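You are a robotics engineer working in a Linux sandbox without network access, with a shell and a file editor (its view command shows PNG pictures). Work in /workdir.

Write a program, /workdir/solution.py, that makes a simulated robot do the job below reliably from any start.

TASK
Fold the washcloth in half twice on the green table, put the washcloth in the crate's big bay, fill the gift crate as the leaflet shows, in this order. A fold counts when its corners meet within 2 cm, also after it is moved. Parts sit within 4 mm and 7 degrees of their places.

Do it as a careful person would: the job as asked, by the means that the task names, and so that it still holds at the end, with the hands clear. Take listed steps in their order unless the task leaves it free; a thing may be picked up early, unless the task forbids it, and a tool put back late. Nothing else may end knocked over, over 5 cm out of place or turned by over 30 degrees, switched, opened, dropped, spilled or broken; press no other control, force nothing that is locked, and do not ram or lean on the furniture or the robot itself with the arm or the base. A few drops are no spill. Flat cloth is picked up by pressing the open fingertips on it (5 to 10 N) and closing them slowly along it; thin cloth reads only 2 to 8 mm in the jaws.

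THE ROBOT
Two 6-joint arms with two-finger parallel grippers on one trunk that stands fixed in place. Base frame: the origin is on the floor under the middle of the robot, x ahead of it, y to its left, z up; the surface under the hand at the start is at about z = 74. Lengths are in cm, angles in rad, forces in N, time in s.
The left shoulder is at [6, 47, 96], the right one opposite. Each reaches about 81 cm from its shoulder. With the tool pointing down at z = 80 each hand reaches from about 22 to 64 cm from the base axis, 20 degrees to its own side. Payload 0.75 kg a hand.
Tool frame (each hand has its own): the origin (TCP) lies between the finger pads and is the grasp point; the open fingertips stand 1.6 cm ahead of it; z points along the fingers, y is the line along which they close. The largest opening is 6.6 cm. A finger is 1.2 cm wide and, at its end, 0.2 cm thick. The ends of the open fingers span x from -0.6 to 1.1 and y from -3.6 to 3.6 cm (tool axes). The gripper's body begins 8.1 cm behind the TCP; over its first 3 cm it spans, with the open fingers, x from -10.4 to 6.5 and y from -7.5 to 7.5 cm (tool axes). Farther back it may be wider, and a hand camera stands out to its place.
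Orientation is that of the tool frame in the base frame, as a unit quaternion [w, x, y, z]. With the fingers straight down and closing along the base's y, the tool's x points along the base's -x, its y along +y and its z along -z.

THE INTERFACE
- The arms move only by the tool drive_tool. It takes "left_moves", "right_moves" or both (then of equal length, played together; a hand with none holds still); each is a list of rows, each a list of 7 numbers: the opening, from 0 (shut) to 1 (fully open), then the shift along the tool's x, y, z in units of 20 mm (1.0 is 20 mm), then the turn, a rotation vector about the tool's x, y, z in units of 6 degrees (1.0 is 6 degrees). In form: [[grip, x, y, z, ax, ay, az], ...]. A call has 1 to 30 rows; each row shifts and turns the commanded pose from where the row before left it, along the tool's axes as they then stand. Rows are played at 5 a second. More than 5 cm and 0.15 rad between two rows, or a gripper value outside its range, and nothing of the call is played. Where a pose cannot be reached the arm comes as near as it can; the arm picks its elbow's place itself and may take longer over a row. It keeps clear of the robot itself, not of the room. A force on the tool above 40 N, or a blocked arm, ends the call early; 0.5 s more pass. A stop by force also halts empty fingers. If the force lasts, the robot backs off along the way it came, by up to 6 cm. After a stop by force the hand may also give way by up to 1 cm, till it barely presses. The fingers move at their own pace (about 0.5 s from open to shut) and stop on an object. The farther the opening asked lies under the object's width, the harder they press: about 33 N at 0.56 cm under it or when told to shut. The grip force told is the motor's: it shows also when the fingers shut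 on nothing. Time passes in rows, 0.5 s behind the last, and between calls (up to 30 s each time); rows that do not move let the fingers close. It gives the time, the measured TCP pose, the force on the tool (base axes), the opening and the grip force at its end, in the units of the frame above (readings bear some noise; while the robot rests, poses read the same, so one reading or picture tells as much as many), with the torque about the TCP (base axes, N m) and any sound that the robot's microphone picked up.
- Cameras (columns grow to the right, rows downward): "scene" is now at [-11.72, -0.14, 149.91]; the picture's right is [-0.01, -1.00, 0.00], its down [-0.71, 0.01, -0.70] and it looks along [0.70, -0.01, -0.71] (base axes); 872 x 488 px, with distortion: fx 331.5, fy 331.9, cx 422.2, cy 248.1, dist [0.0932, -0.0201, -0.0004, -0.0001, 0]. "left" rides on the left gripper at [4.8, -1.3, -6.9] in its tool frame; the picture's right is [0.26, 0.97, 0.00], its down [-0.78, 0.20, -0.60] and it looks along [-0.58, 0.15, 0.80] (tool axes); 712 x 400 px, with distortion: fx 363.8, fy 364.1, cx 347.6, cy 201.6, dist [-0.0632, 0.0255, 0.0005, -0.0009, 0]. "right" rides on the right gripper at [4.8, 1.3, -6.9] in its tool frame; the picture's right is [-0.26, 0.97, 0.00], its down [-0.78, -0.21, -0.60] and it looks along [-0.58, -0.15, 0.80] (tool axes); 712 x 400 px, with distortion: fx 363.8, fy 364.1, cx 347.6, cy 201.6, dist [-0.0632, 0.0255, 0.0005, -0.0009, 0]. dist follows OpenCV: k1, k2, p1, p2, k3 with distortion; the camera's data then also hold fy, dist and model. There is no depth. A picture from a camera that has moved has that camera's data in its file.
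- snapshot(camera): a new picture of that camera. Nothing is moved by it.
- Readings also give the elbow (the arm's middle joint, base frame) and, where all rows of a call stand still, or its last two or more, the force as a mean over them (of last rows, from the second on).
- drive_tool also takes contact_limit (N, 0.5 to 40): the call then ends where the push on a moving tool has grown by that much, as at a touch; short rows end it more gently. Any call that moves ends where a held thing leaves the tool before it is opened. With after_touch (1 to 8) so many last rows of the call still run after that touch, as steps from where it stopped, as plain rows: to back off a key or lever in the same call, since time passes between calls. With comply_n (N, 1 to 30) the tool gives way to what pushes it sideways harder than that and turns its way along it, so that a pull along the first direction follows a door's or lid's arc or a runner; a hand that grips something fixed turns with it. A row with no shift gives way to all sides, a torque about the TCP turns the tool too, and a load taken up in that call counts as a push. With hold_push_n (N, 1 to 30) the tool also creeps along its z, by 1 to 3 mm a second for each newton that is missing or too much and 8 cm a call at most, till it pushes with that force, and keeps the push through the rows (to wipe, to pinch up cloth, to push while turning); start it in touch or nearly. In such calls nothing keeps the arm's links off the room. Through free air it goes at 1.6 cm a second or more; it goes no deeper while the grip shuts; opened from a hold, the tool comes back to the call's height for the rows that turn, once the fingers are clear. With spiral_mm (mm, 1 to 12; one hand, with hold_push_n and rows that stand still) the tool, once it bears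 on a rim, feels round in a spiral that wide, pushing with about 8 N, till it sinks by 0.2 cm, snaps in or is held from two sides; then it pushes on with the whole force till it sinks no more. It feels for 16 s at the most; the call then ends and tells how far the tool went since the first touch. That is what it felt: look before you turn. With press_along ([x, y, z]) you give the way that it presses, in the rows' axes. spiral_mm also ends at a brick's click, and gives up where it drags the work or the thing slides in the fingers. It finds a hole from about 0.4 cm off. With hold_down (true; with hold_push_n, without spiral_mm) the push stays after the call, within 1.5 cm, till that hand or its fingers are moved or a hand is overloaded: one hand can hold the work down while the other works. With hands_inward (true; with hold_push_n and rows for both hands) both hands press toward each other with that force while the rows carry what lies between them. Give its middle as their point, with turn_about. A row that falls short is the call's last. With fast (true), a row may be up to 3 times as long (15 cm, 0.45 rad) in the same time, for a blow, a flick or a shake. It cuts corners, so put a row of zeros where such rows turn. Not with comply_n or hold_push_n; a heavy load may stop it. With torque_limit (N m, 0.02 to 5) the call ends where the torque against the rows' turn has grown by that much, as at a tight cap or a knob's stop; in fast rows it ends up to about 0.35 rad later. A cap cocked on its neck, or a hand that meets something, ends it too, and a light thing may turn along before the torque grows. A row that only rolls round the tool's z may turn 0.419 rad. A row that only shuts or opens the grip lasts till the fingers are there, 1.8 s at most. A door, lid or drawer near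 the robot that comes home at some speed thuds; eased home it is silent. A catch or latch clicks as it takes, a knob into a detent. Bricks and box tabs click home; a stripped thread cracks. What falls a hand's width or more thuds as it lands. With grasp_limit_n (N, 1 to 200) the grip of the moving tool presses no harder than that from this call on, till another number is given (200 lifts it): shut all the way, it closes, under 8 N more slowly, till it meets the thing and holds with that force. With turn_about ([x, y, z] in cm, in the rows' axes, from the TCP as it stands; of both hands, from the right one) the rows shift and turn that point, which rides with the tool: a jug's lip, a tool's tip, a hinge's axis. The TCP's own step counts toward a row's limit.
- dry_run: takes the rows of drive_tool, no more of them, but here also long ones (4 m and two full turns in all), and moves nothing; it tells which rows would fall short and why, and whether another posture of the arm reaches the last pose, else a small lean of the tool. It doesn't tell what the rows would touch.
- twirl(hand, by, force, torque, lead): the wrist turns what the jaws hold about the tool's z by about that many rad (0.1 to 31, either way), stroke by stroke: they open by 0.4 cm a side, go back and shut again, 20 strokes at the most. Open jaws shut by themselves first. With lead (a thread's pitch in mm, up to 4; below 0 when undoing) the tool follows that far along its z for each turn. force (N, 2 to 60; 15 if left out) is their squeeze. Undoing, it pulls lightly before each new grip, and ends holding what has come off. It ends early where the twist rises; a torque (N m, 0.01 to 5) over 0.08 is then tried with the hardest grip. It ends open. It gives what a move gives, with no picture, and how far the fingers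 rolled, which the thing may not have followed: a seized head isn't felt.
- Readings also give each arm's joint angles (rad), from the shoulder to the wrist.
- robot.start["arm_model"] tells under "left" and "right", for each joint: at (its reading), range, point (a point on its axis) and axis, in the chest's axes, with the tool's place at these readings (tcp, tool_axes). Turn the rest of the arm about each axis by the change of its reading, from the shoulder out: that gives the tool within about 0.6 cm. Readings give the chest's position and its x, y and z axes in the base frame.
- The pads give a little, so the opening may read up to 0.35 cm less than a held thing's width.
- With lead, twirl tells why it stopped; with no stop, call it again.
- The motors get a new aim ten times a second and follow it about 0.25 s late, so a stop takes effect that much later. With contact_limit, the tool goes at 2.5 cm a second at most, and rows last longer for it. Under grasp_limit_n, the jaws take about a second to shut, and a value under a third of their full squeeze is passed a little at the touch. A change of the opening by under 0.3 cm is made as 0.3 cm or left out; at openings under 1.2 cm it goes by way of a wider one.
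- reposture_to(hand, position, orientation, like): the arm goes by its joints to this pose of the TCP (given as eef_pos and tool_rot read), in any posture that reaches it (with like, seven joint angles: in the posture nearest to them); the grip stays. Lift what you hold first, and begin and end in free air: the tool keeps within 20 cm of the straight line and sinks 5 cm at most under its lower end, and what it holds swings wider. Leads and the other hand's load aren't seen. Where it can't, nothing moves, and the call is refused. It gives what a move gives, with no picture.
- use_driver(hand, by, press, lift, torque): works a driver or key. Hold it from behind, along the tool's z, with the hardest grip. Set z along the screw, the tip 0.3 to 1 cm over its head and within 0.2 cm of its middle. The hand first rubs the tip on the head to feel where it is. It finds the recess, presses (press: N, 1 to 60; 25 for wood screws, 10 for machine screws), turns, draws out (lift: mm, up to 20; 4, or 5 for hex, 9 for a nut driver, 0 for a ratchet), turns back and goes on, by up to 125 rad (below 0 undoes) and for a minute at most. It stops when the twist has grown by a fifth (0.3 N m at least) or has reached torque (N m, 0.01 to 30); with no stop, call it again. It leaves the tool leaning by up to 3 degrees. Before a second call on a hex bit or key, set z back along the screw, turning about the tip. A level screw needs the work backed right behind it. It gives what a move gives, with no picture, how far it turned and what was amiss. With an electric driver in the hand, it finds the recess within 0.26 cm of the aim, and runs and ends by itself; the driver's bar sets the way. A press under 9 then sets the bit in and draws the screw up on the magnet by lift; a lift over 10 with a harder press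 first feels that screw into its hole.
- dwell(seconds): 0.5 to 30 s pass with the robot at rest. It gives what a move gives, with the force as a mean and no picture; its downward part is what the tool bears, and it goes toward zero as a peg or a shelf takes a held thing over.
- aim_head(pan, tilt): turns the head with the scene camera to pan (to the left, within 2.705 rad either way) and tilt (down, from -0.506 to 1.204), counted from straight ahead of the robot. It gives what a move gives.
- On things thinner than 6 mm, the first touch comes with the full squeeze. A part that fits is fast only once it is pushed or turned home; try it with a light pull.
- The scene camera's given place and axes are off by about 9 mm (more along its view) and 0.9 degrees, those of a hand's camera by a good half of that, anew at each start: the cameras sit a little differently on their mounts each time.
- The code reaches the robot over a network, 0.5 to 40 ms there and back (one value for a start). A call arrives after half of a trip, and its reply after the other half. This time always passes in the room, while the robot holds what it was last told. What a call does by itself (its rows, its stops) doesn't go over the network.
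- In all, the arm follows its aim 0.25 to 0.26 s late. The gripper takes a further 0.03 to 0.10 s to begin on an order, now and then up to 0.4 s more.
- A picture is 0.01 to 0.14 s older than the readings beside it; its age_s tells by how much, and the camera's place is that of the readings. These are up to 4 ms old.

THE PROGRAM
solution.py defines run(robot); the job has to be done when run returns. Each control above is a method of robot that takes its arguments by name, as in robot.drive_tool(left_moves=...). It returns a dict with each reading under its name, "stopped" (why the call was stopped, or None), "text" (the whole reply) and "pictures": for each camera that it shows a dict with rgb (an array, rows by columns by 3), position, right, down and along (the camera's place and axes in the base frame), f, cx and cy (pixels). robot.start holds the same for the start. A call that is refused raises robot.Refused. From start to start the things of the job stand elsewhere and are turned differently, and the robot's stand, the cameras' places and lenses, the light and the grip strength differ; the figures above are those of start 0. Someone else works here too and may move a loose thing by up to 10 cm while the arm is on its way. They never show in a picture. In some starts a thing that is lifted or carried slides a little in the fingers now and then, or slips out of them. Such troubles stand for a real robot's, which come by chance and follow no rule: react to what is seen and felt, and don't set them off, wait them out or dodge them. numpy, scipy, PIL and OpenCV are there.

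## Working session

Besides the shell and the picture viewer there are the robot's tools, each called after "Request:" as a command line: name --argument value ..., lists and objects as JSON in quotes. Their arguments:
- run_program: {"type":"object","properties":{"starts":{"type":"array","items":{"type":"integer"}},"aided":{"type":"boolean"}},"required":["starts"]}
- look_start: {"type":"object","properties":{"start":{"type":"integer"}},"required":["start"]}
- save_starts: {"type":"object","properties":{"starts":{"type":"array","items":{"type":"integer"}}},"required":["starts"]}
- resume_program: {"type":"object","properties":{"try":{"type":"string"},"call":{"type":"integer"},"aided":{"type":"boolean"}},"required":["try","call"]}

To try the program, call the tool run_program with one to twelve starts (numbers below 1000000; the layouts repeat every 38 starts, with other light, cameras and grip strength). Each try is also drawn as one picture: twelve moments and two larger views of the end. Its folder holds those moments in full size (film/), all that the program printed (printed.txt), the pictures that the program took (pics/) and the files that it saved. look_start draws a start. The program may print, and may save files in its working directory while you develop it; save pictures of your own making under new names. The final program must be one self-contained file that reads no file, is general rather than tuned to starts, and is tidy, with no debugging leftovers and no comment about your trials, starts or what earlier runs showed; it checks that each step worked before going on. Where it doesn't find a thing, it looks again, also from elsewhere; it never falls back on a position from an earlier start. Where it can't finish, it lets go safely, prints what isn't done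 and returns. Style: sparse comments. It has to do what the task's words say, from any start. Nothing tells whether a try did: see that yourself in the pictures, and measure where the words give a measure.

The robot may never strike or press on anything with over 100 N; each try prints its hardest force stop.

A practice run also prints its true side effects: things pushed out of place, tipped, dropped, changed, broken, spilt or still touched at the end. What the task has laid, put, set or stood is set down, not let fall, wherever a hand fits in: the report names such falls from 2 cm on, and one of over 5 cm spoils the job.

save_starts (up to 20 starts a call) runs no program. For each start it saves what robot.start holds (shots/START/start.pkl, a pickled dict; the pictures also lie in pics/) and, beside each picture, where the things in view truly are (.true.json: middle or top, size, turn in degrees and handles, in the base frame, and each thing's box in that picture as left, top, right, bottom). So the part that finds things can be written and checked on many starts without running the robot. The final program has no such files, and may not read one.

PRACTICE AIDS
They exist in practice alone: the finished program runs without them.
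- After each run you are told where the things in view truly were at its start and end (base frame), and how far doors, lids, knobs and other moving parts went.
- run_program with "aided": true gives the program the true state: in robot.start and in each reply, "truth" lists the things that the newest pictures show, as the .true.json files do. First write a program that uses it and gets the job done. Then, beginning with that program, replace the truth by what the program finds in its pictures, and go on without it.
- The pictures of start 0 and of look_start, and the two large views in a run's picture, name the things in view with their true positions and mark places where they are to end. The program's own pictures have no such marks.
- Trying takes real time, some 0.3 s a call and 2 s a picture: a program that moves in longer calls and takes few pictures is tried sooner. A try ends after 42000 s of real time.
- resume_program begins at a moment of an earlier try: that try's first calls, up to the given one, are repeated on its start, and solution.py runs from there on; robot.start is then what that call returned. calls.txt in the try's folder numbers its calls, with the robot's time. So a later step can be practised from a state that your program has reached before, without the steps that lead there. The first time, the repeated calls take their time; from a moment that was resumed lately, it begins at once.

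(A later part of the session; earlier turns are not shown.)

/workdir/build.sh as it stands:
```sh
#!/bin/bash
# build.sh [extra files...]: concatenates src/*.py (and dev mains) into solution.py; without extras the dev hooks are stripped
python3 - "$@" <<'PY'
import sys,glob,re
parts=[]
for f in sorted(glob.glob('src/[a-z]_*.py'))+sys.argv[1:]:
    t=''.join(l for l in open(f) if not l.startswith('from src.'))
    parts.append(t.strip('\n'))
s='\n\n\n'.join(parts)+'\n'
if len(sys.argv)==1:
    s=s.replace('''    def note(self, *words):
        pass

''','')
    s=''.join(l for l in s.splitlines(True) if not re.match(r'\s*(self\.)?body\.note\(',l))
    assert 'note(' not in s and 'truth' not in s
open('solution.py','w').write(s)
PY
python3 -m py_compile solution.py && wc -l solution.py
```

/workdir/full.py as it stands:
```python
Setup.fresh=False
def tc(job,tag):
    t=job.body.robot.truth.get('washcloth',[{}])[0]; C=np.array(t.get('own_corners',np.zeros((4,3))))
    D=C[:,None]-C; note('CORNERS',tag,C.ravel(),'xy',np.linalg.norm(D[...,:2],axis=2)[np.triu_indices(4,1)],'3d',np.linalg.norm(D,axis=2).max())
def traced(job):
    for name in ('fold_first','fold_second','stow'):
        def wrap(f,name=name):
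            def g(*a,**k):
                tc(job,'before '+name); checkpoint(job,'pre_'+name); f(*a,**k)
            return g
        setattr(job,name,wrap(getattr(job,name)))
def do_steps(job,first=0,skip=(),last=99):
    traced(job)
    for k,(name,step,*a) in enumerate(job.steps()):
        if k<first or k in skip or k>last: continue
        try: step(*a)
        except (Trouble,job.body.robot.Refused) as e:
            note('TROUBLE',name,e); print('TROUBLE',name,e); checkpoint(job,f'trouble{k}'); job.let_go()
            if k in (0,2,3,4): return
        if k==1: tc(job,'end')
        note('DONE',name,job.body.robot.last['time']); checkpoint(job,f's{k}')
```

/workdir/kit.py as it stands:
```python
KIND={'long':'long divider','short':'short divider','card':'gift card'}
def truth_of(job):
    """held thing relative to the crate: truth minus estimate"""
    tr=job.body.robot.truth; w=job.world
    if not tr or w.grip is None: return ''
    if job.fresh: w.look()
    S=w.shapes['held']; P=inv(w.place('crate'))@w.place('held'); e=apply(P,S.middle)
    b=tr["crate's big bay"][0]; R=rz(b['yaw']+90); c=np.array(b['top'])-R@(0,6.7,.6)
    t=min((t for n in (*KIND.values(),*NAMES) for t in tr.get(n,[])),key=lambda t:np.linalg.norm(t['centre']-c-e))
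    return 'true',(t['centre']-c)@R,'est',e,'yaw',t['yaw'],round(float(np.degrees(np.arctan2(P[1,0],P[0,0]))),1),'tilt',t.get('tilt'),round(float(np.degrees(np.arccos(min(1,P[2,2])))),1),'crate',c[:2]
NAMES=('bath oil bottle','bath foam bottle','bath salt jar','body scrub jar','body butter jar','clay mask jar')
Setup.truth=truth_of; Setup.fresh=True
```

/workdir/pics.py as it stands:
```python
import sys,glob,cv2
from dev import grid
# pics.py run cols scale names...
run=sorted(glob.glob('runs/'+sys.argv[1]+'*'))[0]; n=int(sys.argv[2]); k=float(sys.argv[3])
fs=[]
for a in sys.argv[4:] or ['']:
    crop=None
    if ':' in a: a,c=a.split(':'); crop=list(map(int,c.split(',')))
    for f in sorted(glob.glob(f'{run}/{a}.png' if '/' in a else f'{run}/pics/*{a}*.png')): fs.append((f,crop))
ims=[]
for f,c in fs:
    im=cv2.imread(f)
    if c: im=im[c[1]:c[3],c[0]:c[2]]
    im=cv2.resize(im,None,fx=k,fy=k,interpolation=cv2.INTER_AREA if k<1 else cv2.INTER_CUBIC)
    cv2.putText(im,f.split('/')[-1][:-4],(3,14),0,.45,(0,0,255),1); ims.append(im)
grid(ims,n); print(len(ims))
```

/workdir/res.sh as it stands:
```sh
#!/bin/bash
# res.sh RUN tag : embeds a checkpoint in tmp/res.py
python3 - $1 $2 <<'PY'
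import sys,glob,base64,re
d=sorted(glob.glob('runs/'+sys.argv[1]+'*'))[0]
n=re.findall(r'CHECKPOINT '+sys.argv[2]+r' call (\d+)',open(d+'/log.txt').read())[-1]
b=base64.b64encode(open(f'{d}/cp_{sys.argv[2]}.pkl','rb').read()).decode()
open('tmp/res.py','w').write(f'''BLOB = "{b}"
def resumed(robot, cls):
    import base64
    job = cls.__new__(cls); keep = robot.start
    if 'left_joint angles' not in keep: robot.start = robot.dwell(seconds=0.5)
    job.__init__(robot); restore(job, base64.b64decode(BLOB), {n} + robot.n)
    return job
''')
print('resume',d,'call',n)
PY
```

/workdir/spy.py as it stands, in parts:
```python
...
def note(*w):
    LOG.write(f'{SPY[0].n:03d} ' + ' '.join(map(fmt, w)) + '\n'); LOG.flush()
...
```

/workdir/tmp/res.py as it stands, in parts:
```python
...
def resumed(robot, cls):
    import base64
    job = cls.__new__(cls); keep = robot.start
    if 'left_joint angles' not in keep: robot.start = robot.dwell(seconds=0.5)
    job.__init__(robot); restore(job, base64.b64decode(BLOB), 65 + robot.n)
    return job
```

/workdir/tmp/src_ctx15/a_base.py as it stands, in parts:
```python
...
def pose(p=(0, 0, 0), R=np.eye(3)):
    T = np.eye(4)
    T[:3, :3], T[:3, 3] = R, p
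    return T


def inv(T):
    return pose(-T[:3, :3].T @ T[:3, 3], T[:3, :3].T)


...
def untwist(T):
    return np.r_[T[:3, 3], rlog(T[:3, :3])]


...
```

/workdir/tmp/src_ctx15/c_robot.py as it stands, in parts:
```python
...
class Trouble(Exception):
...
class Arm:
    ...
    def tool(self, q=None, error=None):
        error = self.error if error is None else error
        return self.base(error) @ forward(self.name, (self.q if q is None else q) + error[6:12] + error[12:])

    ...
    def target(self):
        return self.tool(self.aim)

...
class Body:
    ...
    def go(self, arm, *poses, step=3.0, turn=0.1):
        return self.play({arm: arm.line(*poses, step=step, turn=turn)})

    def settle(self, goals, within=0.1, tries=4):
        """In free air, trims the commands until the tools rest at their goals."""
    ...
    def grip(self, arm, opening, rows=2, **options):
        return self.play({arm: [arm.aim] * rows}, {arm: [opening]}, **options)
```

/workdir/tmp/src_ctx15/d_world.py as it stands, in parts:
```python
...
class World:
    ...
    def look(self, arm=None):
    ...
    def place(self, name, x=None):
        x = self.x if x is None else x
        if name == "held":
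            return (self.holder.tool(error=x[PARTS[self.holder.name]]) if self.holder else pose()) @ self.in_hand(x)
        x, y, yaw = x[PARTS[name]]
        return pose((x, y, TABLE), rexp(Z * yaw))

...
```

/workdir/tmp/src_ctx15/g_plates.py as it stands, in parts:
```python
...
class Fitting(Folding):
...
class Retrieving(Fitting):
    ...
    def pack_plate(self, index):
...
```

View /workdir/tmp/m.png

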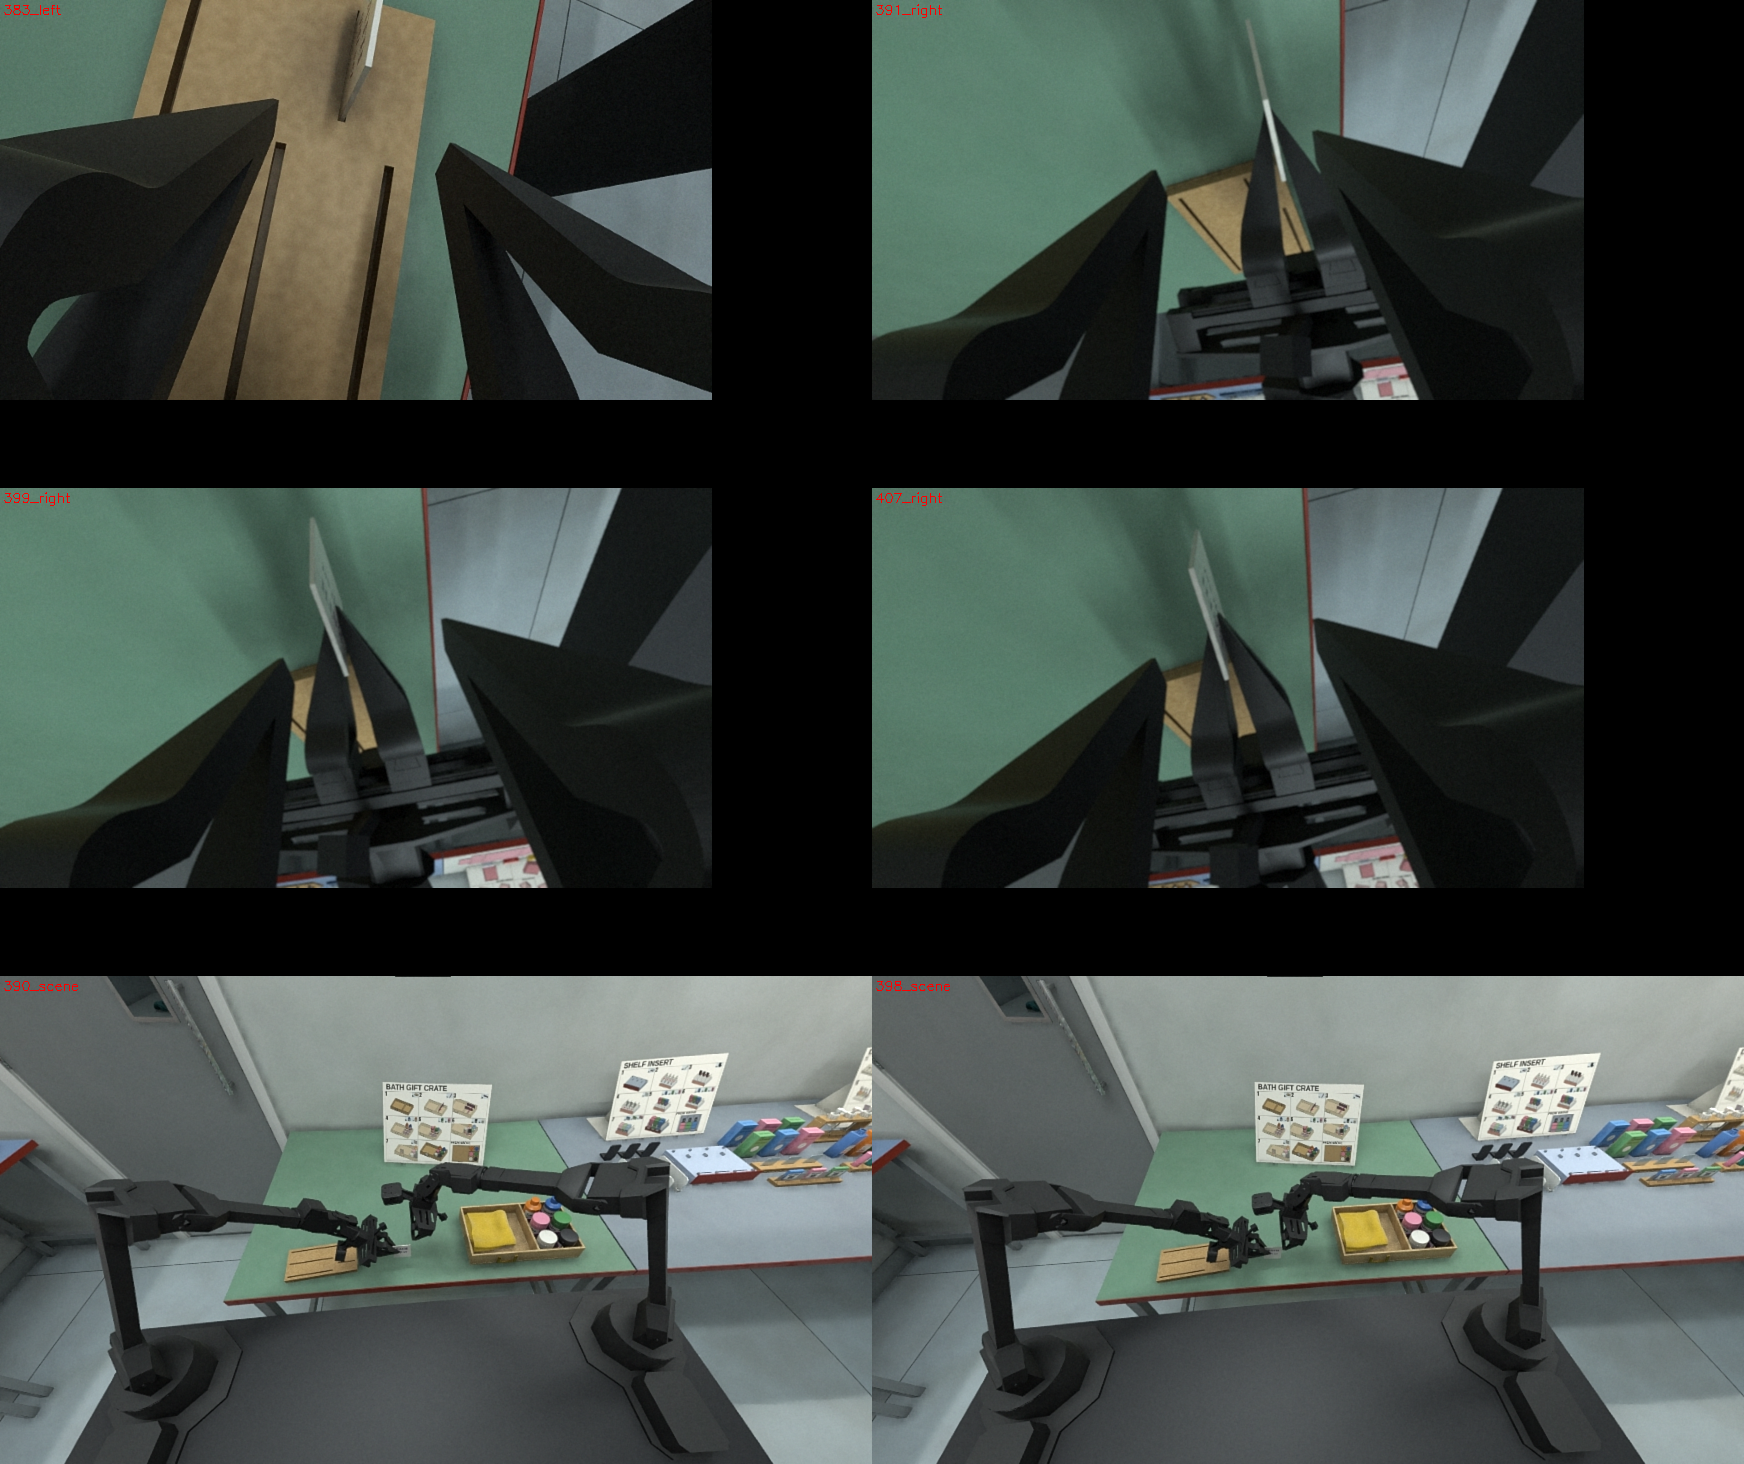

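```bash
cd /workdir; cat > m41.py <<'EOF'
def clamp(self, kind, arm, grip):
    body, world = self.body, self.world
    T, arm.opening = world.place("held") @ grip, 2.2
    def tell(tag, U):
        note(tag, untwist(inv(U) @ arm.tool()), 'q', arm.q, 'dq', 100*(arm.q-arm.aim), 'w', arm.width, 'F', arm.force, 'left', untwist(inv(self.left.target())@self.left.tool()), self.left.width)
        world.look(arm); world.look(self.left); note(self.truth())
    tell('start', T @ pose(-6*Z))
    stopped = body.go(arm, T @ pose(-3 * Z), T, step=1.0)
    tell('in', T)
    body.settle({arm: T}, 0.15, 2)
    tell('settled', T)
    body.grip(arm, 0, 3)
    tell('shut', T)
    raise Trouble('end')
Fitting.clamp=clamp
@guarded
def run(robot):
    job=resumed(robot,Job)
    try: job.pack_plate(3)
    except Trouble: pass
EOF
./res.sh 091_start71 s10; ./build.sh spy.py tmp/res.py kit.py full.py m41.py
```

```text
resume runs/091_start71 call 349
2381 solution.py
```

Request:
resume_program --try "091_start71" --call 349 --aided true

```text
start 71: the program ran to its end; ended at 510 s after 22 calls; force stops 0; side effects: gc card is still touched; picture: runs/092_start71/film.png
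truly, at the start (base frame, cm): washcloth middle [47.9, 0.6, 74.4], its own corners [[34.6, 16.3, 75.9], [31.7, -12.7, 74.3], [60.9, -15.2, 74.4], [64.0, 13.6, 74.3]], 99% lying open; green table top [70.5, -8.0, 74.0], turned -90.0 degrees; crate's big bay top [43.3, -28.3, 74.6], turned -90.0 degrees; long divider middle [42.7, 27.0, 76.5], turned -85.0 degrees; short divider middle [37.9, 29.8, 76.5], turned -85.0 degrees; short divider middle [33.5, 29.4, 76.5], turned -85.0 degrees; gift card middle [36.7, 19.2, 77.2], turned -85.0 degrees; bath oil bottle middle [76.4, -52.7, 78.9], turned -46.0 degrees; bath foam bottle middle [62.2, -45.5, 78.9], turned -86.0 degrees; bath salt jar middle [75.2, -39.9, 77.7], turned -126.0 degrees; body scrub jar middle [65.9, -33.8, 77.7], turned 144.0 degrees; body butter jar middle [59.9, -22.0, 77.2], turned -65.0 degrees; clay mask jar middle [71.1, -20.1, 77.2], turned 122.0 degrees; divider rack middle [38.2, 26.6, 74.7], turned -85.0 degrees
truly, at the end (base frame, cm): washcloth middle [45.2, -27.7, 75.9], its own corners [[51.4, -20.5, 74.9], [52.2, -21.6, 76.8], [52.2, -20.4, 76.1], [51.7, -20.1, 75.6]], 26% lying open; green table top [70.5, -8.0, 74.0], turned -90.0 degrees; crate's big bay top [43.3, -29.7, 74.6], turned -90.0 degrees; long divider middle [43.4, -46.4, 76.7], turned -180.0 degrees; short divider middle [46.7, -46.4, 76.7], turned -90.0 degrees; short divider middle [40.2, -46.4, 76.7], turned -90.0 degrees; gift card middle [34.2, 2.6, 81.8], turned -90.0 degrees; bath oil bottle middle [49.8, -42.7, 79.5], turned -86.0 degrees; bath salt jar middle [43.7, -43.1, 78.3], turned -176.0 degrees; body scrub jar middle [43.5, -49.8, 78.3], turned 177.0 degrees; body butter jar middle [37.1,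 -43.2, 77.8], turned -134.0 degrees; clay mask jar middle [37.1, -49.6, 77.8], turned 145.0 degrees; divider rack middle [38.2, 26.6, 74.7], turned -84.0 degrees; gift crate middle [43.1, -36.4, 76.6], turned -90.0 degrees
```

```bash
cd /workdir; cat runs/092_start71/log.txt | cut -c1-260; L=$(ls runs/092_start71/pics | grep png | sed 's/.png//' | tail -8 | tr '\n' ' '); echo $L; python3 pics.py 092_start71 2 1 $L
```

```text
351 observe rack left 0.87 1.07 [ 0.04 -0.08  0.09 -0.   -0.    0.  ]
355 left grip 1.00 -2.20 [ 0.02 -0.   -0.03 -0.    0.    0.  ] 0.08
356 drawn 0.08 (true [-6.7 55.6  8.1] est [-6.34 55.62  8.13] yaw -85.00 -85.10 tilt 0 0.10 crate [ 43.3 -36.4])
358 observe held None 1.00 0.11 [ 0.01 -0.01 -0.02  0.   -0.01 -0.  ]
359 observe held right 1.00 0.67 [ 0.06 -0.08 -0.06 -0.    0.01  0.  ]
359 start [ 0.12 -1.28  0.09  0.01  0.02  0.01] q [ 0.93  0.49  1.4   0.22  0.98 -0.66] dq [-0.98  1.33 -3.45 -3.19  3.11  2.5 ] w 4.46 F [-3.7 -4.1 -0.4] left [ 0.34  0.17 -0.08 -0.    0.    0.01] 0.08
361 (true [-9.6 38.   9.1] est [-9.42 37.98  9.11] yaw -90.00 -90.30 tilt 0 0.20 crate [ 43.3 -36.4])
362 in [-0.02 -1.72 -1.12  0.03  0.01  0.01] q [ 0.95  0.59  1.39  0.22  0.88 -0.66] dq [-2.22  0.04 -4.11 -3.44  3.21  2.18] w 2.16 F [-2.9 -8.   9.6] left [-0.73 -0.39  0.05  0.   -0.01 -0.  ] 0.08
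364 (true [-9.  38.7  8.2] est [-8.84 38.65  8.23] yaw -89.00 -89.70 tilt 1 0.80 crate [ 43.3 -36.4])
366 settled [ 0.31 -1.23 -0.64  0.02 -0.01  0.01] q [ 0.95  0.58  1.43  0.25  0.84 -0.69] dq [-2.2  -0.83 -0.12 -0.62 -0.51 -0.82] w 2.12 F [ 4.7 -1.5  6.9] left [-0.92 -0.04  0.24 -0.   -0.02  0.01] 0.08
368 (true [-9.5 38.7  7.8] est [-9.22 38.65  7.94] yaw -91.00 -90.60 tilt 4 1.10 crate [ 43.3 -36.4])
369 shut [-0.07 -0.4  -0.48  0.01 -0.01 -0.01] q [ 0.96  0.58  1.43  0.26  0.84 -0.69] dq [-0.75 -0.93  0.18  0.28 -0.4  -1.72] w 0.00 F [ 3.3 -1.7  5.6] left [-1.09 -0.33  0.09  0.   -0.02  0.  ] 0.08
371 (true [-9.1 39.   7.8] est [-8.91 38.88  7.92] yaw -90.00 -90.00 tilt 5 1.20 crate [ 43.3 -36.4])
404_right 405_left 407_right 408_left 411_right 412_left 414_right 415_left
8
```

View /workdir/tmp/m.png

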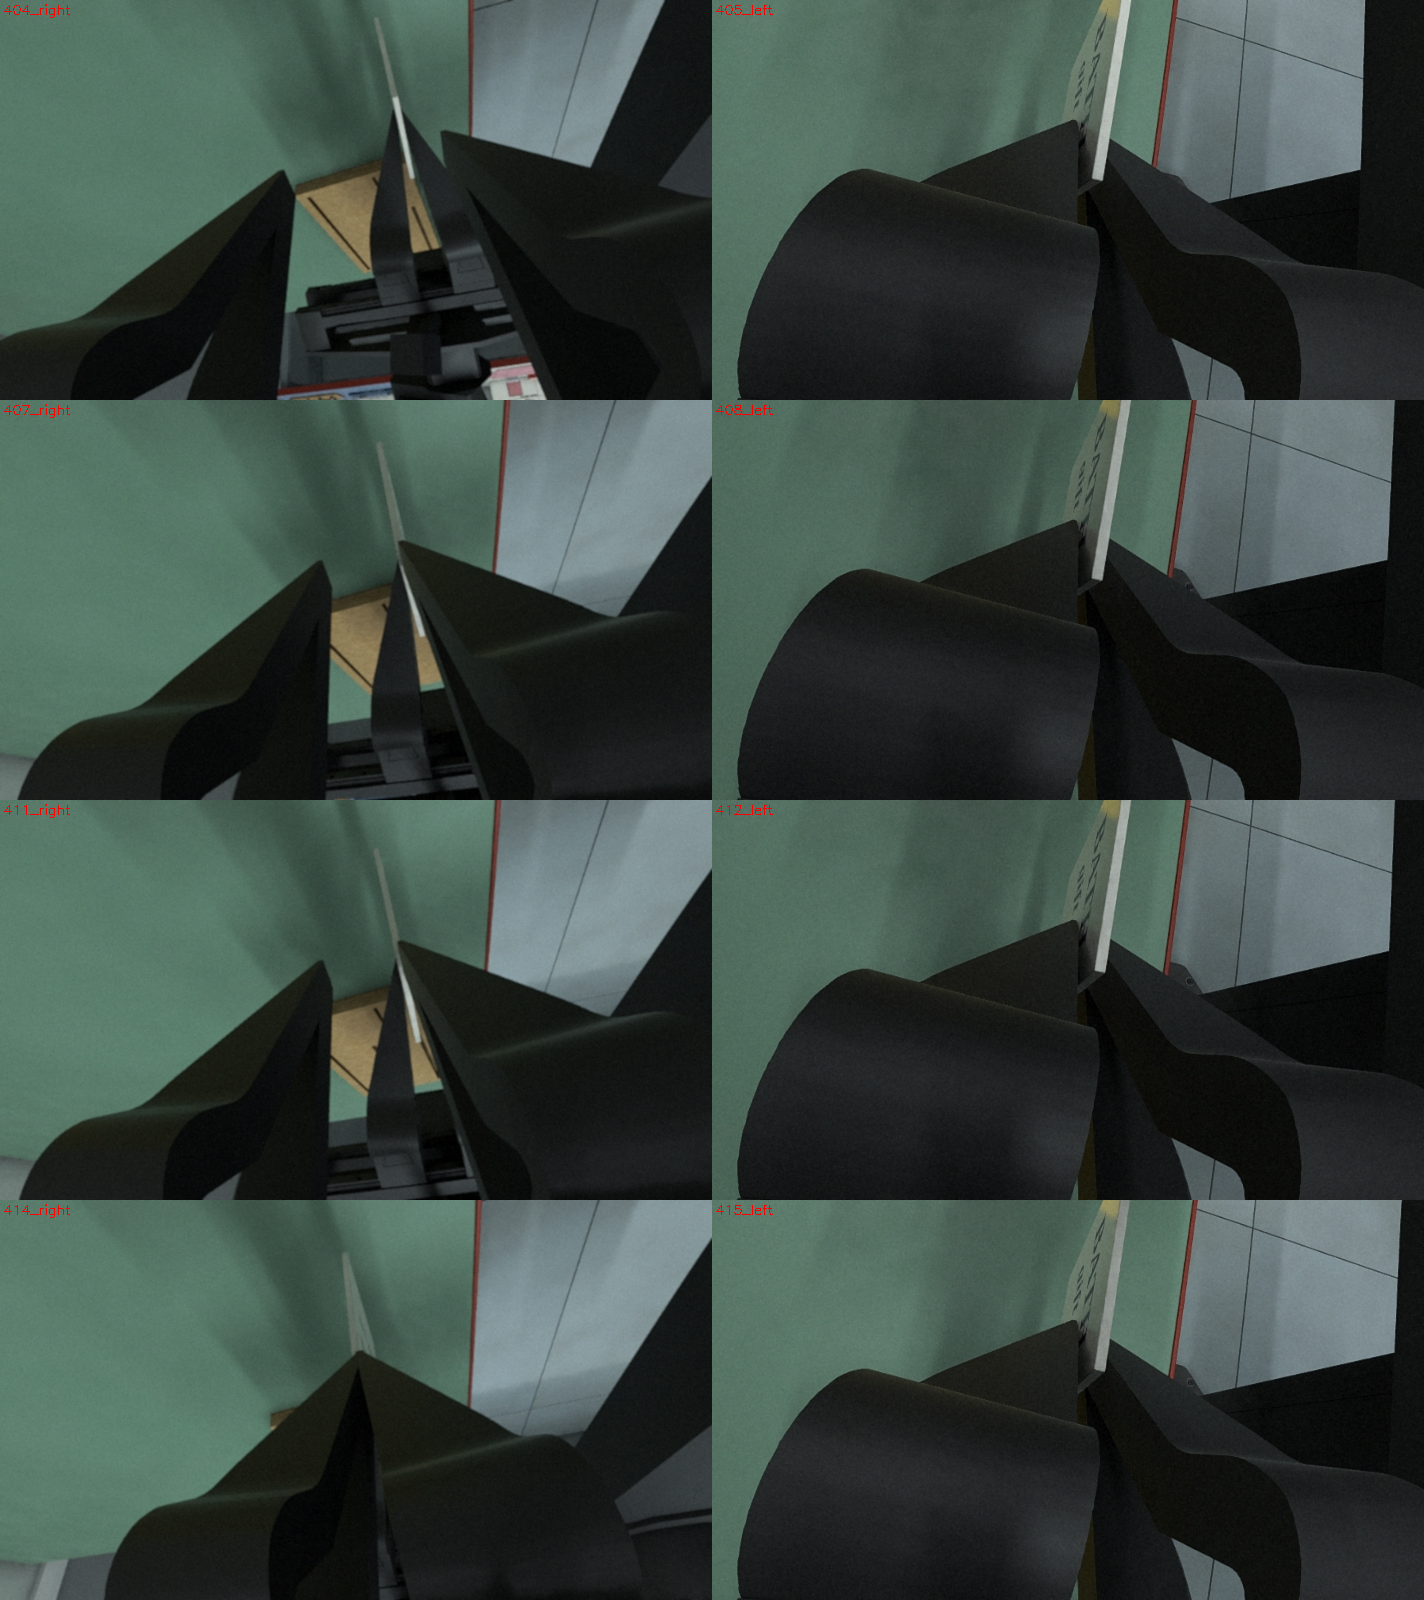

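```bash
cd /workdir; cat > t60.py <<'EOF'
import pickle,glob,numpy as np,re
np.set_printoptions(precision=1,suppress=True,linewidth=200)
for d in sorted(glob.glob('runs/091_*')):
    for k in range(1,12):
        try: c=pickle.load(open(f'{d}/cp_s{k}.pkl','rb'))
        except Exception: continue
        print(d[5:],k,*[f"| {a['lost']:d} trim {100*a['trim']} dq {100*(a['q']-a['aim'])}" for a in c['arms'][1:]])
EOF
python3 t60.py; cat src/h_jars.py | sed -n 95,258p
```

```text
091_start53 1 | 0 trim [0. 0. 0. 0. 0. 0.] dq [-0.   0.6 -0.6 -0.1 -0.4 -0.2]
091_start53 2 | 0 trim [ 0.1  0.2  0.2 -0.3 -0.1  0.4] dq [ 0.  -0.4  0.5 -0.8 -0.4  0.5]
091_start53 3 | 0 trim [-0.   0.2  0.7  0.6 -0.1 -0.6] dq [-0.6  0.4  0.4  0.2  0.4 -0.9]
091_start56 1 | 0 trim [0. 0. 0. 0. 0. 0.] dq [-0.3 -0.8  0.3  0.3 -0.7 -0.1]
091_start56 2 | 0 trim [-0.2  0.5  0.2 -0.5 -0.4  0.5] dq [ 0.3  1.3  0.1 -0.9 -1.2  1.5]
091_start56 3 | 0 trim [-0.   0.2  0.3  0.3 -0.2 -0.1] dq [-0.   0.5  1.   0.3 -1.4 -0.2]
091_start56 4 | 0 trim [ 0.2 -0.1  0.4  0.4  0.1  0. ] dq [ 0.7  0.1  0.2 -0.  -0.3  1. ]
091_start56 5 | 0 trim [ 0.1 -1.  -0.1 -0.7  0.6  0.6] dq [ 0.4 -0.9 -0.4 -1.   1.   1. ]
091_start56 6 | 0 trim [-0.4 -1.2  0.2  0.2  0.8  0.2] dq [-0.3 -0.5 -0.3 -0.1  0.4  0.4]
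091_start56 7 | 0 trim [ 0.1 -0.3 -0.2  0.4  0.8 -0.7] dq [ 0.2  0.1 -0.5  0.6  0.9 -0.7]
091_start56 8 | 0 trim [-0.5 -1.  -0.2 -1.1  1.3  0.8] dq [-0.1 -0.4 -0.5 -0.8  0.3 -0.2]
091_start56 9 | 0 trim [-0.4 -0.6 -0.1  0.4  0.8 -1. ] dq [ 0.2 -0.1  0.6 -0.7 -0.6  0.6]
091_start56 10 | 0 trim [-0.3 -0.6 -0.8 -0.5  1.5 -0.2] dq [ 0.6 -0.4 -0.2 -0.6  0.5  1.1]
091_start56 11 | 0 trim [0. 0. 0. 0. 0. 0.] dq [ 0.3 -0.2  0.2  0.2  0.1 -0.1]
091_start61 1 | 0 trim [0. 0. 0. 0. 0. 0.] dq [ 0.4 -0.4  0.1 -0.2 -0.   0.5]
091_start61 2 | 0 trim [-0.2  0.3  0.   0.7 -0.1 -0.6] dq [-0.3 -0.   0.2  0.3 -0.  -0.3]
091_start61 3 | 0 trim [ 0.1  0.3  0.1  0.2  0.5 -0. ] dq [-0.2  0.3  0.6 -0.  -0.2 -0.1]
091_start61 4 | 0 trim [-0.2  0.3  0.6  0.7  0.4 -0.6] dq [-0.6  1.   0.8  0.7 -0.9 -1.2]
091_start61 5 | 0 trim [ 0.2  0.3 -0.2  0.4  0.5  0.2] dq [-0.2  0.4 -0.3 -0.4  0.4  0.4]
091_start61 6 | 0 trim [ 0.5  0.5 -0.5  0.3 -0.1  0.3] dq [-0.1 -0.2  0.9  0.1 -1.  -0. ]
091_start61 7 | 0 trim [ 0.3 -0.3 -0.5  0.5  0.7 -0.8] dq [ 0.2 -0.4  0.2  0.9 -0.2 -0.8]
091_start61 8 | 0 trim [ 0.8  0.7 -1.   0.1  1.1  0.8] dq [-0.4  1.  -1.2 -0.1  0.9 -0.3]
091_start61 9 | 0 trim [ 0.6  0.1 -0.8  0.1  1.3  0.8] dq [-0.3  0.2 -0.5 -0.1  0.6  0.4]
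091_start61 10 | 1 trim [ 0.4  0.6 -0.1 -0.1  0.1  0.5] dq [-0.4  0.3 -0.4 -0.1  0.5  0.4]
091_start61 11 | 0 trim [ 0.3  0.7 -0.4 -0.2  0.   0.5] dq [-0.   1.   0.2  0.3 -0.9 -0.8]
091_start68 1 | 0 trim [0. 0. 0. 0. 0. 0.] dq [-0.5 -0.8  0.6 -0.1 -0.3 -0.7]
091_start68 2 | 1 trim [ 0.4  0.8  0.1 -0.7  0.2  1.5] dq [ 0.1  0.  -0.1 -0.  -0.2  1.1]
091_start68 3 | 0 trim [ 0.3  0.2 -0.1  0.1  0.5 -0.2] dq [ 0.3  0.1 -0.1  0.3  0.9 -0.5]
091_start68 4 | 0 trim [ 0.2  0.1  0.  -0.   0.4  0.7] dq [ 0.7  0.4  0.4  0.1 -0.6  0.4]
091_start68 5 | 0 trim [-0.2 -0.3  0.1  0.2  0.2 -0.1] dq [ 0.1  0.1 -0.1 -0.1  0.3 -0.8]
091_start68 6 | 0 trim [-0.4  0.1 -0.2  0.4 -0.1  0. ] dq [-0.2  0.5 -0.2  0.1 -0.3 -0. ]
091_start68 7 | 0 trim [-0.1 -0.3  0.4 -0.1 -0.1  0.1] dq [ 0.1 -0.2  0.2 -0.5  0.4 -0.1]
091_start68 8 | 0 trim [-0.7 -0.5  0.4  1.   0.9 -0.8] dq [ 0.1 -1.   0.3 -0.3  0.1  0.7]
091_start68 9 | 0 trim [-0.1 -0.3  0.5  1.3  0.1 -1.1] dq [ 0.2  0.1  0.2  0.6  0.  -0.8]
091_start68 10 | 0 trim [-0.5 -1.1  0.6  0.5  0.8 -1. ] dq [-0.  -0.5  0.7  0.8 -0.2 -1.2]
091_start68 11 | 0 trim [-0.2 -0.8  0.2 -0.3  0.6  0.4] dq [ 0.4  0.3  0.6  0.4 -0.8 -0.3]
091_start71 1 | 0 trim [0. 0. 0. 0. 0. 0.] dq [ 0.1 -0.5  0.4 -0.1 -0.8  0.1]
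091_start71 2 | 0 trim [-0.1  0.1 -0.3 -0.3  0.3  0.3] dq [ 0.5  0.3 -0.4 -0.6  0.5  1.3]
091_start71 3 | 0 trim [-0.1  0.5 -0.7 -0.2  0.5  0.2] dq [ 0.7  0.   0.7 -0.4 -0.8  0.9]
091_start71 4 | 0 trim [-0.1  0.3 -0.6 -0.3  1.2 -0.1] dq [ 0.3  0.2  0.8 -0.4 -0.5  0.4]
091_start71 5 | 0 trim [-0.  -0.2 -0.1 -0.3  0.5 -0.3] dq [ 0.1 -0.  -0.2 -0.2  0.1  0.7]
091_start71 6 | 0 trim [-0.3 -0.2 -0.7 -0.4  1.  -1.1] dq [ 0.2 -0.6  0.1 -0.2  0.6 -0.2]
091_start71 7 | 0 trim [-1.  -0.6  0.6 -1.1 -0.2 -0.8] dq [-0.4 -0.   0.1 -0.4 -0.1 -0.1]
091_start71 8 | 0 trim [-0.8  0.6 -1.   0.2  0.7 -1.6] dq [-0.1  0.5 -0.3  0.2 -0.1 -0.9]
091_start71 9 | 0 trim [-1.3 -0.8  0.2  0.1  0.6 -2.2] dq [-0.  -0.5  0.5  0.   0.2 -0.4]
091_start71 10 | 0 trim [-1.5  0.1 -1.1 -2.6  1.9  1.4] dq [-0.2 -0.8  0.4 -1.8 -0.   1.7]
091_start71 11 | 0 trim [ 1.1 -0.2  3.2  1.5 -1.5 -1.5] dq [ 2.7 -0.4  2.9  1.6 -2.   0.5]
091_start75 1 | 0 trim [0. 0. 0. 0. 0. 0.] dq [ 0.3 -0.3  0.6 -0.2 -1.1 -0.1]
091_start75 2 | 0 trim [-0.   0.1  0.  -0.1  0.7  0.4] dq [ 0.3  0.3  0.3 -0.7  0.1  1.5]
091_start75 3 | 0 trim [-0.1  0.4 -0.1  0.3 -0.  -0.4] dq [-0.   0.3  0.2  0.5 -0.5 -0.7]
091_start75 4 | 0 trim [-0.1  0.2  0.1  0.5  0.6 -0.4] dq [ 0.3  0.4 -0.2 -0.4  0.7  0.5]
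091_start75 5 | 0 trim [-0.  -0.  -0.2 -0.2  0.4  0.5] dq [-0.1 -0.1  0.2 -0.3 -0.1 -0.1]
091_start75 6 | 0 trim [-0.  -0.6 -0.3  0.1  0.6  0.1] dq [ 0.3 -0.6 -0.   0.3 -0.3 -0.1]
091_start75 7 | 0 trim [ 0.3  0.2  0.  -0.7 -0.3  1.3] dq [ 0.1  0.2  0.4  0.4 -0.9 -0.2]
091_start75 8 | 0 trim [ 0.   0.5 -0.4 -0.6  0.2  0.8] dq [-0.2 -0.2  0.4 -0.5 -0.7  0. ]
091_start75 9 | 0 trim [ 0.3  0.5 -0.3  0.1  0.5  0.7] dq [ 0.2 -0.   0.7  0.2 -0.8  0.3]
091_start75 10 | 0 trim [ 0.2  1.  -1.  -0.6  0.8  0.4] dq [-0.1  0.4 -0.1 -0.1 -0.1  0.1]
091_start75 11 | 0 trim [-0.4  0.6 -0.4  0.3  0.2 -0.7] dq [ 0.4 -0.1  0.6 -0.  -1.   0.2]

    def let_jar_go(self, opening):
        arm = self.right
        away = arm.line(arm.target() @ pose(-3.5 * Z), arm.target() @ pose(-7 * Z), step=1.8)
        self.body.play({arm: [arm.aim] * 3 + away}, {arm: [opening] * 6 + [OPEN]})

    def stands_at(self, frame, within):
        """Tells whether the hand's camera shows the jar where the hand is going for it."""
        world = self.world
        return world.observe(world.look(self.right), "held") and np.linalg.norm((world.place("held") - frame)[:2, 3]) < within

    def grab_jar(self, paint, grasp, opening):
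        """Closes the hand on the jar that stands before it. Tells whether it holds."""
        body, world, arm = self.body, self.world, self.right
        frame, arm.opening = world.place("held"), opening
        near = frame @ grasp @ pose(-3.3 * Z)
        body.go(arm, near, step=1.5)
        body.settle({arm: near}, 0.2, 2)
        if self.stands_at(frame, 0.6):
            T = world.place("held") @ grasp
            stopped = body.go(arm, T, step=0.8)
            body.note("at jar", stopped, untwist(inv(T) @ arm.tool()), arm.force)
            if not stopped and np.linalg.norm((T - arm.tool())[:3, 3]) < 0.9:
                body.settle({arm: T}, 0.3, 1)
                body.grip(arm, 0, 2)
            body.note("jar grip", untwist(inv(T) @ arm.tool()), arm.width)
        if not self.holds_jar(paint):
            self.let_jar_go(opening)
            return False
        world.hold(arm, JARS[paint], clamped(inv(arm.tool()) @ world.place("held")), GRASPED)
        return True

    def stand_jar(self, paint, goal, opening):
        """Lowers the held jar to its goal and lets go. Tells whether it got there."""
        body, world, arm = self.body, self.world, self.right
        T = goal @ inv(world.in_hand())
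        body.play({arm: arm.line(shifted(T, 0.5 * Z), step=0.5)}, contact_limit=18)
        body.note("low", untwist(inv(T) @ arm.tool()), arm.force)
        if arm.tool()[2, 3] > T[2, 3] + 2:
            return False
        body.settle({arm: shifted(T, 0.5 * Z)}, 0.12, 3)
        body.play({arm: arm.line(shifted(T, -0.15 * Z), step=0.25)}, contact_limit=18)
        body.note("down", untwist(inv(T) @ arm.tool()), arm.force, self.truth())
        world.hold(None, JARS[paint], goal, STANDING)
        self.let_jar_go(opening)
        return True

    def carry_jar(self, paint, goal, height):
        """Takes the held jar to a height over its goal and sees how it sits in the fingers."""
        world, arm = self.world, self.right
        if self.holds_jar(paint):
            self.travel({arm: shifted(goal @ inv(world.in_hand()), height * Z)})
        if not self.holds_jar(paint):
            raise Slip(f"the {paint} jar has slipped")
        view = world.look(arm)
        world.observe(view, "held")
        return view

    def seat_jar(self, paint, seat):
        """Takes the held jar to its cell and stands it there. Tells whether it went in."""
        body, world, arm = self.body, self.world, self.right
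        for _ in range(4):
            goal = world.place("crate") @ seat
            if not world.observe(self.carry_jar(paint, goal, 6.5), "crate", 0.45):
                world.track(world.look(), "crate")
            if np.linalg.norm((world.place("crate") @ seat - goal)[:3, 3]) > 1.5:
                continue
            above = world.place("crate") @ shifted(seat, 5.3 * Z) @ inv(world.in_hand())
            body.go(arm, above, step=0.6)
            body.settle({arm: above}, 0.15, 2)
            body.note("hover", self.truth())
            if self.holds_jar(paint) and self.stand_jar(paint, world.place("crate") @ seat, AJAR):
                return True
            if self.holds_jar(paint):
                body.go(arm, shifted(arm.target(), (above[2, 3] + 1 - arm.target()[2, 3]) * Z), step=0.8)
        return False

    def put_back(self, paint, frame):
        """Stands the jar where it came from; a bottle that has slipped may hang by its cap."""
        body, world, arm = self.body, self.world, self.right
        if arm.width > 1:
            if not self.holds_jar(paint):
                world.hold(arm, JARS[paint], inv(arm.tool()) @ shifted(world.place("held"), -3.5 * Z), SLIPPED)
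                world.observe(world.look(arm), "held")
                body.note("caught", self.truth())
            if np.linalg.norm((world.place("held") - frame)[:2, 3]) > 2:
                body.go(arm, shifted(arm.target(), 4 * Z), step=1.0)
                self.travel({arm: shifted(frame @ inv(world.in_hand()), 3 * Z)})
            if self.stand_jar(paint, frame, OPEN):
                return
            if arm.width > 1:
                raise Trouble(f"the {paint} jar cannot be set down")
        world.drop()
        body.grip(arm, OPEN)
        body.go(arm, shifted(arm.target(), 4 * Z), step=1.0)

    def centre_jar(self, paint, grasp, seat):
        """Looks at the jar in its cell and sets it again while it is off the middle."""
        world, arm = self.world, self.right
        for again in (True, True, False):
            view = world.look(arm)
            world.observe(view, "crate", 0.45)
            if not world.observe(view, "held") and not world.observe(world.look(), "held"):
                return
            place = (inv(world.place("crate")) @ world.place("held"))[:3, 3]
            miss = np.linalg.norm((place - CELLS[paint])[:2])
            self.body.note("placed", place - CELLS[paint], self.truth())
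            if miss < (0.27 if again else 0.4):
                world.packed[paint] = place
                return
            if again and self.grab_jar(paint, grasp, AJAR):
                self.stand_jar(paint, world.place("crate") @ seat, AJAR)

    def move_jar(self, paint, grasp, frame, goal):
        body, world, arm = self.body, self.world, self.right
        seat, arm.opening = inv(world.place("crate")) @ goal, OPEN
        self.travel({arm: frame @ grasp @ pose(-7 * Z)})
        del world.jars[paint]
        world.hold(None, JARS[paint], frame, STANDING)
        taken = self.stands_at(frame, 1.5) and self.grab_jar(paint, grasp, OPEN)
        spot = vec(*world.place("held")[:2, 3], TABLE)
        try:
            if taken:
                body.go(arm, shifted(arm.target(), 1.5 * Z), shifted(arm.target(), 5 * Z), step=1.0)
                body.note("lifted", arm.width, self.truth())
                if seat[2, 3] < 0.3:
                    self.carry_jar(paint, goal, 3)
                    if self.stand_jar(paint, goal, OPEN):
                        world.jars[paint] = goal[:3, 3]
                        return
                elif self.seat_jar(paint, seat):
                    return self.centre_jar(paint, grasp, seat)
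        except Slip:
            pass
        if taken:
            self.put_back(paint, pose(spot, frame[:3, :3]))
        world.jars[paint] = spot

    def in_cell(self, paint):
        """Looks for a jar in its cell, and centres it if it is there."""
        world, arm = self.world, self.right
        view, grasp = world.look(), jar_grasps(paint)[2]
        goal = self.at_cell(paint, grasp)[1]
        if goal is not None and view.shows(world.camera(view), apply(goal, [Z * JARS[paint].tubes[0][2]]), paint)[0] > 0.5:
            self.travel({arm: goal @ grasp @ pose(-7 * Z)})
            world.hold(None, JARS[paint], goal, STANDING)
            self.centre_jar(paint, grasp, inv(world.place("crate")) @ goal)
            world.drop()
        return paint in world.packed

    def pack_jar(self, paint):
        world = self.world
        for _ in range(10):
            if paint in self.survey():
                if self.in_cell(paint):
                    world.jars.pop(paint, None)
                    return
                if not any(world.find_jar(view, paint) for view in self.other_views()):
                    raise Trouble(f"the {paint} jar was not found standing")
            self.move_jar(*self.next_move(paint))
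            world.drop()
            if paint in world.packed:
                return
        raise Trouble(f"the {paint} jar could not be put in its cell")
```

```bash
cd /workdir; awk '/CHECKPOINT s10/{f=1} f' runs/091_start56/log.txt | grep -v observe | cut -c1-250 | head -40; ls runs/091_start56/pics | grep png | tail -32 | tr '\n' ' '; echo; grep -hE "^[0-9]+ (entry|entered|hover|gauged|stands) " runs/091_start{61,68,75}/log.txt | awk '$1>300' | grep -v "yaw -\?1[0-9][0-9]" | cut -c1-220 | tail -32
```

```text
337 CHECKPOINT s10 call 337
339 wide 0.30 0.70 1.54 (0.74 2.44)
343 left grip 1.00 -2.20 [ 0.07  0.24  0.14 -0.01  0.   -0.  ] 0.10
344 drawn 0.10 (true [ 1.5 61.6  8.1] est [ 1.35 61.86  8.1 ] yaw -93.00 -93.60 tilt 1 0.50 crate [ 38.2 -35. ])
350 clamp right None [-0.21 -0.05  0.03 -0.   -0.01  0.  ] 0.10 (true [-4.6 36.9  8.5] est [-4.56 36.91  8.51] yaw -90.00 -89.70 tilt 1 0.70 crate [ 38.2 -35. ])
353 gauged (true [-4.3 37.1  8.5] est [-4.3  36.95  8.56] yaw -90.00 -90.50 tilt 40 40.80 crate [ 38.2 -35. ])
356 hover (true [-10.8   6.5  10.3] est [-10.92   6.35  10.34] yaw -90.00 -90.50 tilt 12 11.80 crate [ 38.2 -35. ])
362 entry None [-0.66  0.12 -0.27  0.01 -0.01  0.  ] [-8.9 -5.  27.1]
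363 entered None [-1.17 -0.04 -0.28  0.01 -0.03 -0.01] [-6.1  1.  27.5] (true [-10.3   6.6   5.9] est [-10.25   7.1    5.16] yaw -90.00 -89.70 tilt 18 1.90 crate [ 38.3 -35. ])
366 wide 1 0.26 11.30 (0.88 11.87)
366 gauged (true [-5.1 36.4  9.3] est [-4.93 36.42  9.24] yaw -103.00 -103.00 tilt 44 44.40 crate [ 38.3 -35. ])
369 hover (true [-11.3   6.1  10.1] est [-11.27   6.13  10.05] yaw -90.00 -89.70 tilt 12 12.50 crate [ 38.3 -35. ])
372 entry None [ 0.18  0.17 -0.18  0.    0.    0.  ] [-5.4 -7.7  5. ]
373 STOPPED drive_tool stopped in row 4 (right hand): the force on the tool changed by as much as was asked; the commanded pose now lies on the row's line, as far along as the tool got
373 entered None [-0.79 -0.   -0.73  0.   -0.01  0.01] [0.2 0.2 2.6] (true [-10.3   6.1   5.6] est [-10.31   6.18   5.53] yaw -90.00 -90.40 tilt 1 0.70 crate [ 38.3 -35. ])
377 gauged (true [-5.  36.5  9.4] est [-5.05 36.47  9.45] yaw -103.00 -102.80 tilt 44 43.90 crate [ 38.2 -35. ])
380 hover (true [-11.    6.2  10.2] est [-11.12   6.16  10.22] yaw -90.00 -90.10 tilt 12 12.50 crate [ 38.2 -35. ])
386 entry None [ 0.13  0.03 -0.12  0.    0.01  0.01] [-6.  -5.4  6.5]
387 STOPPED drive_tool stopped in row 4 (right hand): the force on the tool changed by as much as was asked; the commanded pose now lies on the row's line, as far along as the tool got
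387 entered None [-0.8  -0.11 -0.72  0.01 -0.01  0.01] [1.9 1.8 1.5] (true [-10.39   5.92   5.6 ] est [-10.2    6.19   5.53] yaw -91.00 -90.70 tilt 1 0.50 crate [ 38.28 -34.9 ])
391 gauged (true [-4.9 36.4  9.3] est [-4.84 36.35  9.35] yaw -102.00 -102.50 tilt 44 43.80 crate [ 38.3 -35. ])
394 hover (true [-11.    5.9  10.2] est [-11.03   5.75  10.22] yaw -91.00 -90.40 tilt 13 12.80 crate [ 38.3 -35. ])
400 entry None [ 0.05 -0.02 -0.1   0.    0.01  0.  ] [-0.8 -3.8  3.4]
401 STOPPED drive_tool stopped in row 4 (right hand): the force on the tool changed by as much as was asked; the commanded pose now lies on the row's line, as far along as the tool got
401 entered None [-0.86 -0.22 -0.67 -0.01 -0.01  0.  ] [0.4 1.1 0.6] (true [-10.39   5.92   5.5 ] est [-10.11   6.27   5.53] yaw -90.00 -90.00 tilt 1 0.50 crate [ 38.48 -34.8 ])
405 gauged (true [-5.51 35.91  9.5 ] est [-4.72 36.01  9.53] yaw -102.00 -102.40 tilt 44 43.90 crate [ 38.38 -34.9 ])
408 wide 0.30 0.98 6.80 (0.98 0.54)
408 hover (true [-10.99   5.91  10.3 ] est [-11.03   5.9   10.31] yaw -90.00 -89.60 tilt 13 12.50 crate [ 38.38 -34.9 ])
413 entry None [ 0.19 -0.02 -0.1   0.    0.    0.01] [-2.6 -5.1  3.8]
414 STOPPED drive_tool stopped in row 4 (right hand): the force on the tool changed by as much as was asked; the commanded pose now lies on the row's line, as far along as the tool got
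414 entered None [-0.81 -0.21 -0.69  0.   -0.01  0.  ] [0.9 2.1 1.4] (true [-10.29   6.12   5.5 ] est [-10.1    6.22   5.51] yaw -91.00 -90.20 tilt 1 0.30 crate [ 38.58 -34.8 ])
415 TROUBLE the gift card the card plate does not go in
415 CHECKPOINT trouble11 call 415
421 DONE the gift card 631.30
421 CHECKPOINT s11 call 421
421 DONE clearing the hands 631.30
421 CHECKPOINT s12 call 421
424 FINAL long divider [ -0.11 -10.     2.7 ] 179.00 0
424 FINAL short divider [  3.19 -10.05   2.7 ] -91.00 2
424 FINAL short divider [ -3.31 -10.06   2.7 ] -91.00 0
308_right.png 318_right.png 320_scene.png 322_right.png 326_right.png 332_right.png 342_right.png 344_scene.png 346_right.png 349_right.png 354_right.png 365_right.png 367_left.png 374_scene.png 375_right.png 381_left.png 383_scene.png 384_right.png 394_left.png 396_scene.png 397_right.png 405_left.png 407_scene.png 408_right.png 419_left.png 421_scene.png 422_right.png 433_left.png 435_scene.png 436_right.png 450_scene.png 452_scene.png 
317 gauged (true [-4.8 31.6  8.3] est [-4.8  31.37  8.37] yaw -90.00 -90.00 tilt 40 40.40 crate [ 38.3 -30. ])
320 hover (true [-10.9   6.3  10.5] est [-11.02   6.16  10.55] yaw -90.00 -90.70 tilt 13 12.20 crate [ 38.3 -30. ])
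325 entry None [ 0.27 -0.09  0.14  0.    0.01  0.  ] [-2.  -3.6  4.4]
326 entered None [-0.1  -0.26  0.09  0.01 -0.    0.  ] [ 2.  -0.3  5.6] (true [-10.39   5.92   4.3 ] est [-10.02   6.17   4.4 ] yaw -90.00 -90.40 tilt 1 0.60 crate [ 38.58 -29.8 ])
328 stands True 0.16 (true [-10.39   5.92   4.  ] est [-10.2    6.09   4.11] yaw -90.00 -90.00 tilt 0 0.40 crate [ 38.58 -29.8 ])
334 hover (true [ -6.6 -13.3   9. ] est [ -6.5  -13.27   9.04] yaw 46.00 45.10 tilt 1 0.20 crate [ 38.4 -31.4])
356 gauged (true [-4.3 32.8  8.4] est [-4.11 32.65  8.3 ] yaw -91.00 -91.10 tilt 39 39.80 crate [ 38.4 -31.4])
359 hover (true [-10.8   6.4  10.3] est [-10.85   6.23  10.27] yaw -90.00 -90.70 tilt 13 12.40 crate [ 38.4 -31.4])
365 entry None [ 0.37  0.15 -0.06 -0.    0.01  0.01] [-4.6 -7.9  7.6]
366 entered None [-0.01 -0.01  0.01  0.    0.01  0.  ] [ 0.4 -3.   2.7] (true [-10.3   6.1   4.4] est [-10.3    6.03   4.43] yaw -90.00 -90.20 tilt 2 0.40 crate [ 38.4 -31.4])
368 stands True 0.05 (true [-10.3   6.    4. ] est [-10.33   5.99   4.  ] yaw -90.00 -90.00 tilt 0 0.30 crate [ 38.4 -31.4])
308 hover (true [ -6.6 -13.3   9. ] est [ -6.48 -13.4    9.02] yaw 64.00 -44.90 tilt 0 0.10 crate [ 38.3 -30. ])
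329 gauged (true [-4.4 31.5  8.5] est [-4.28 31.31  8.54] yaw -91.00 -90.80 tilt 39 39.80 crate [ 38.3 -30. ])
332 hover (true [-10.9   6.3  10.4] est [-10.88   6.13  10.35] yaw -91.00 -90.80 tilt 12 12.10 crate [ 38.3 -30. ])
335 entry None [ 0.39  0.18 -0.04  0.    0.01  0.  ] [-2.8 -6.9  6.6]
336 entered None [-0.    0.    0.02  0.   -0.    0.  ] [-0.1 -2.4  3.5] (true [-10.3   6.1   4.5] est [-10.31   6.04   4.43] yaw -90.00 -90.10 tilt 2 0.20 crate [ 38.3 -30. ])
338 stands True 0.03 (true [-10.3   6.    4. ] est [-10.32   6.01   4.  ] yaw -90.00 -90.00 tilt 0 0.00 crate [ 38.3 -30. ])
```

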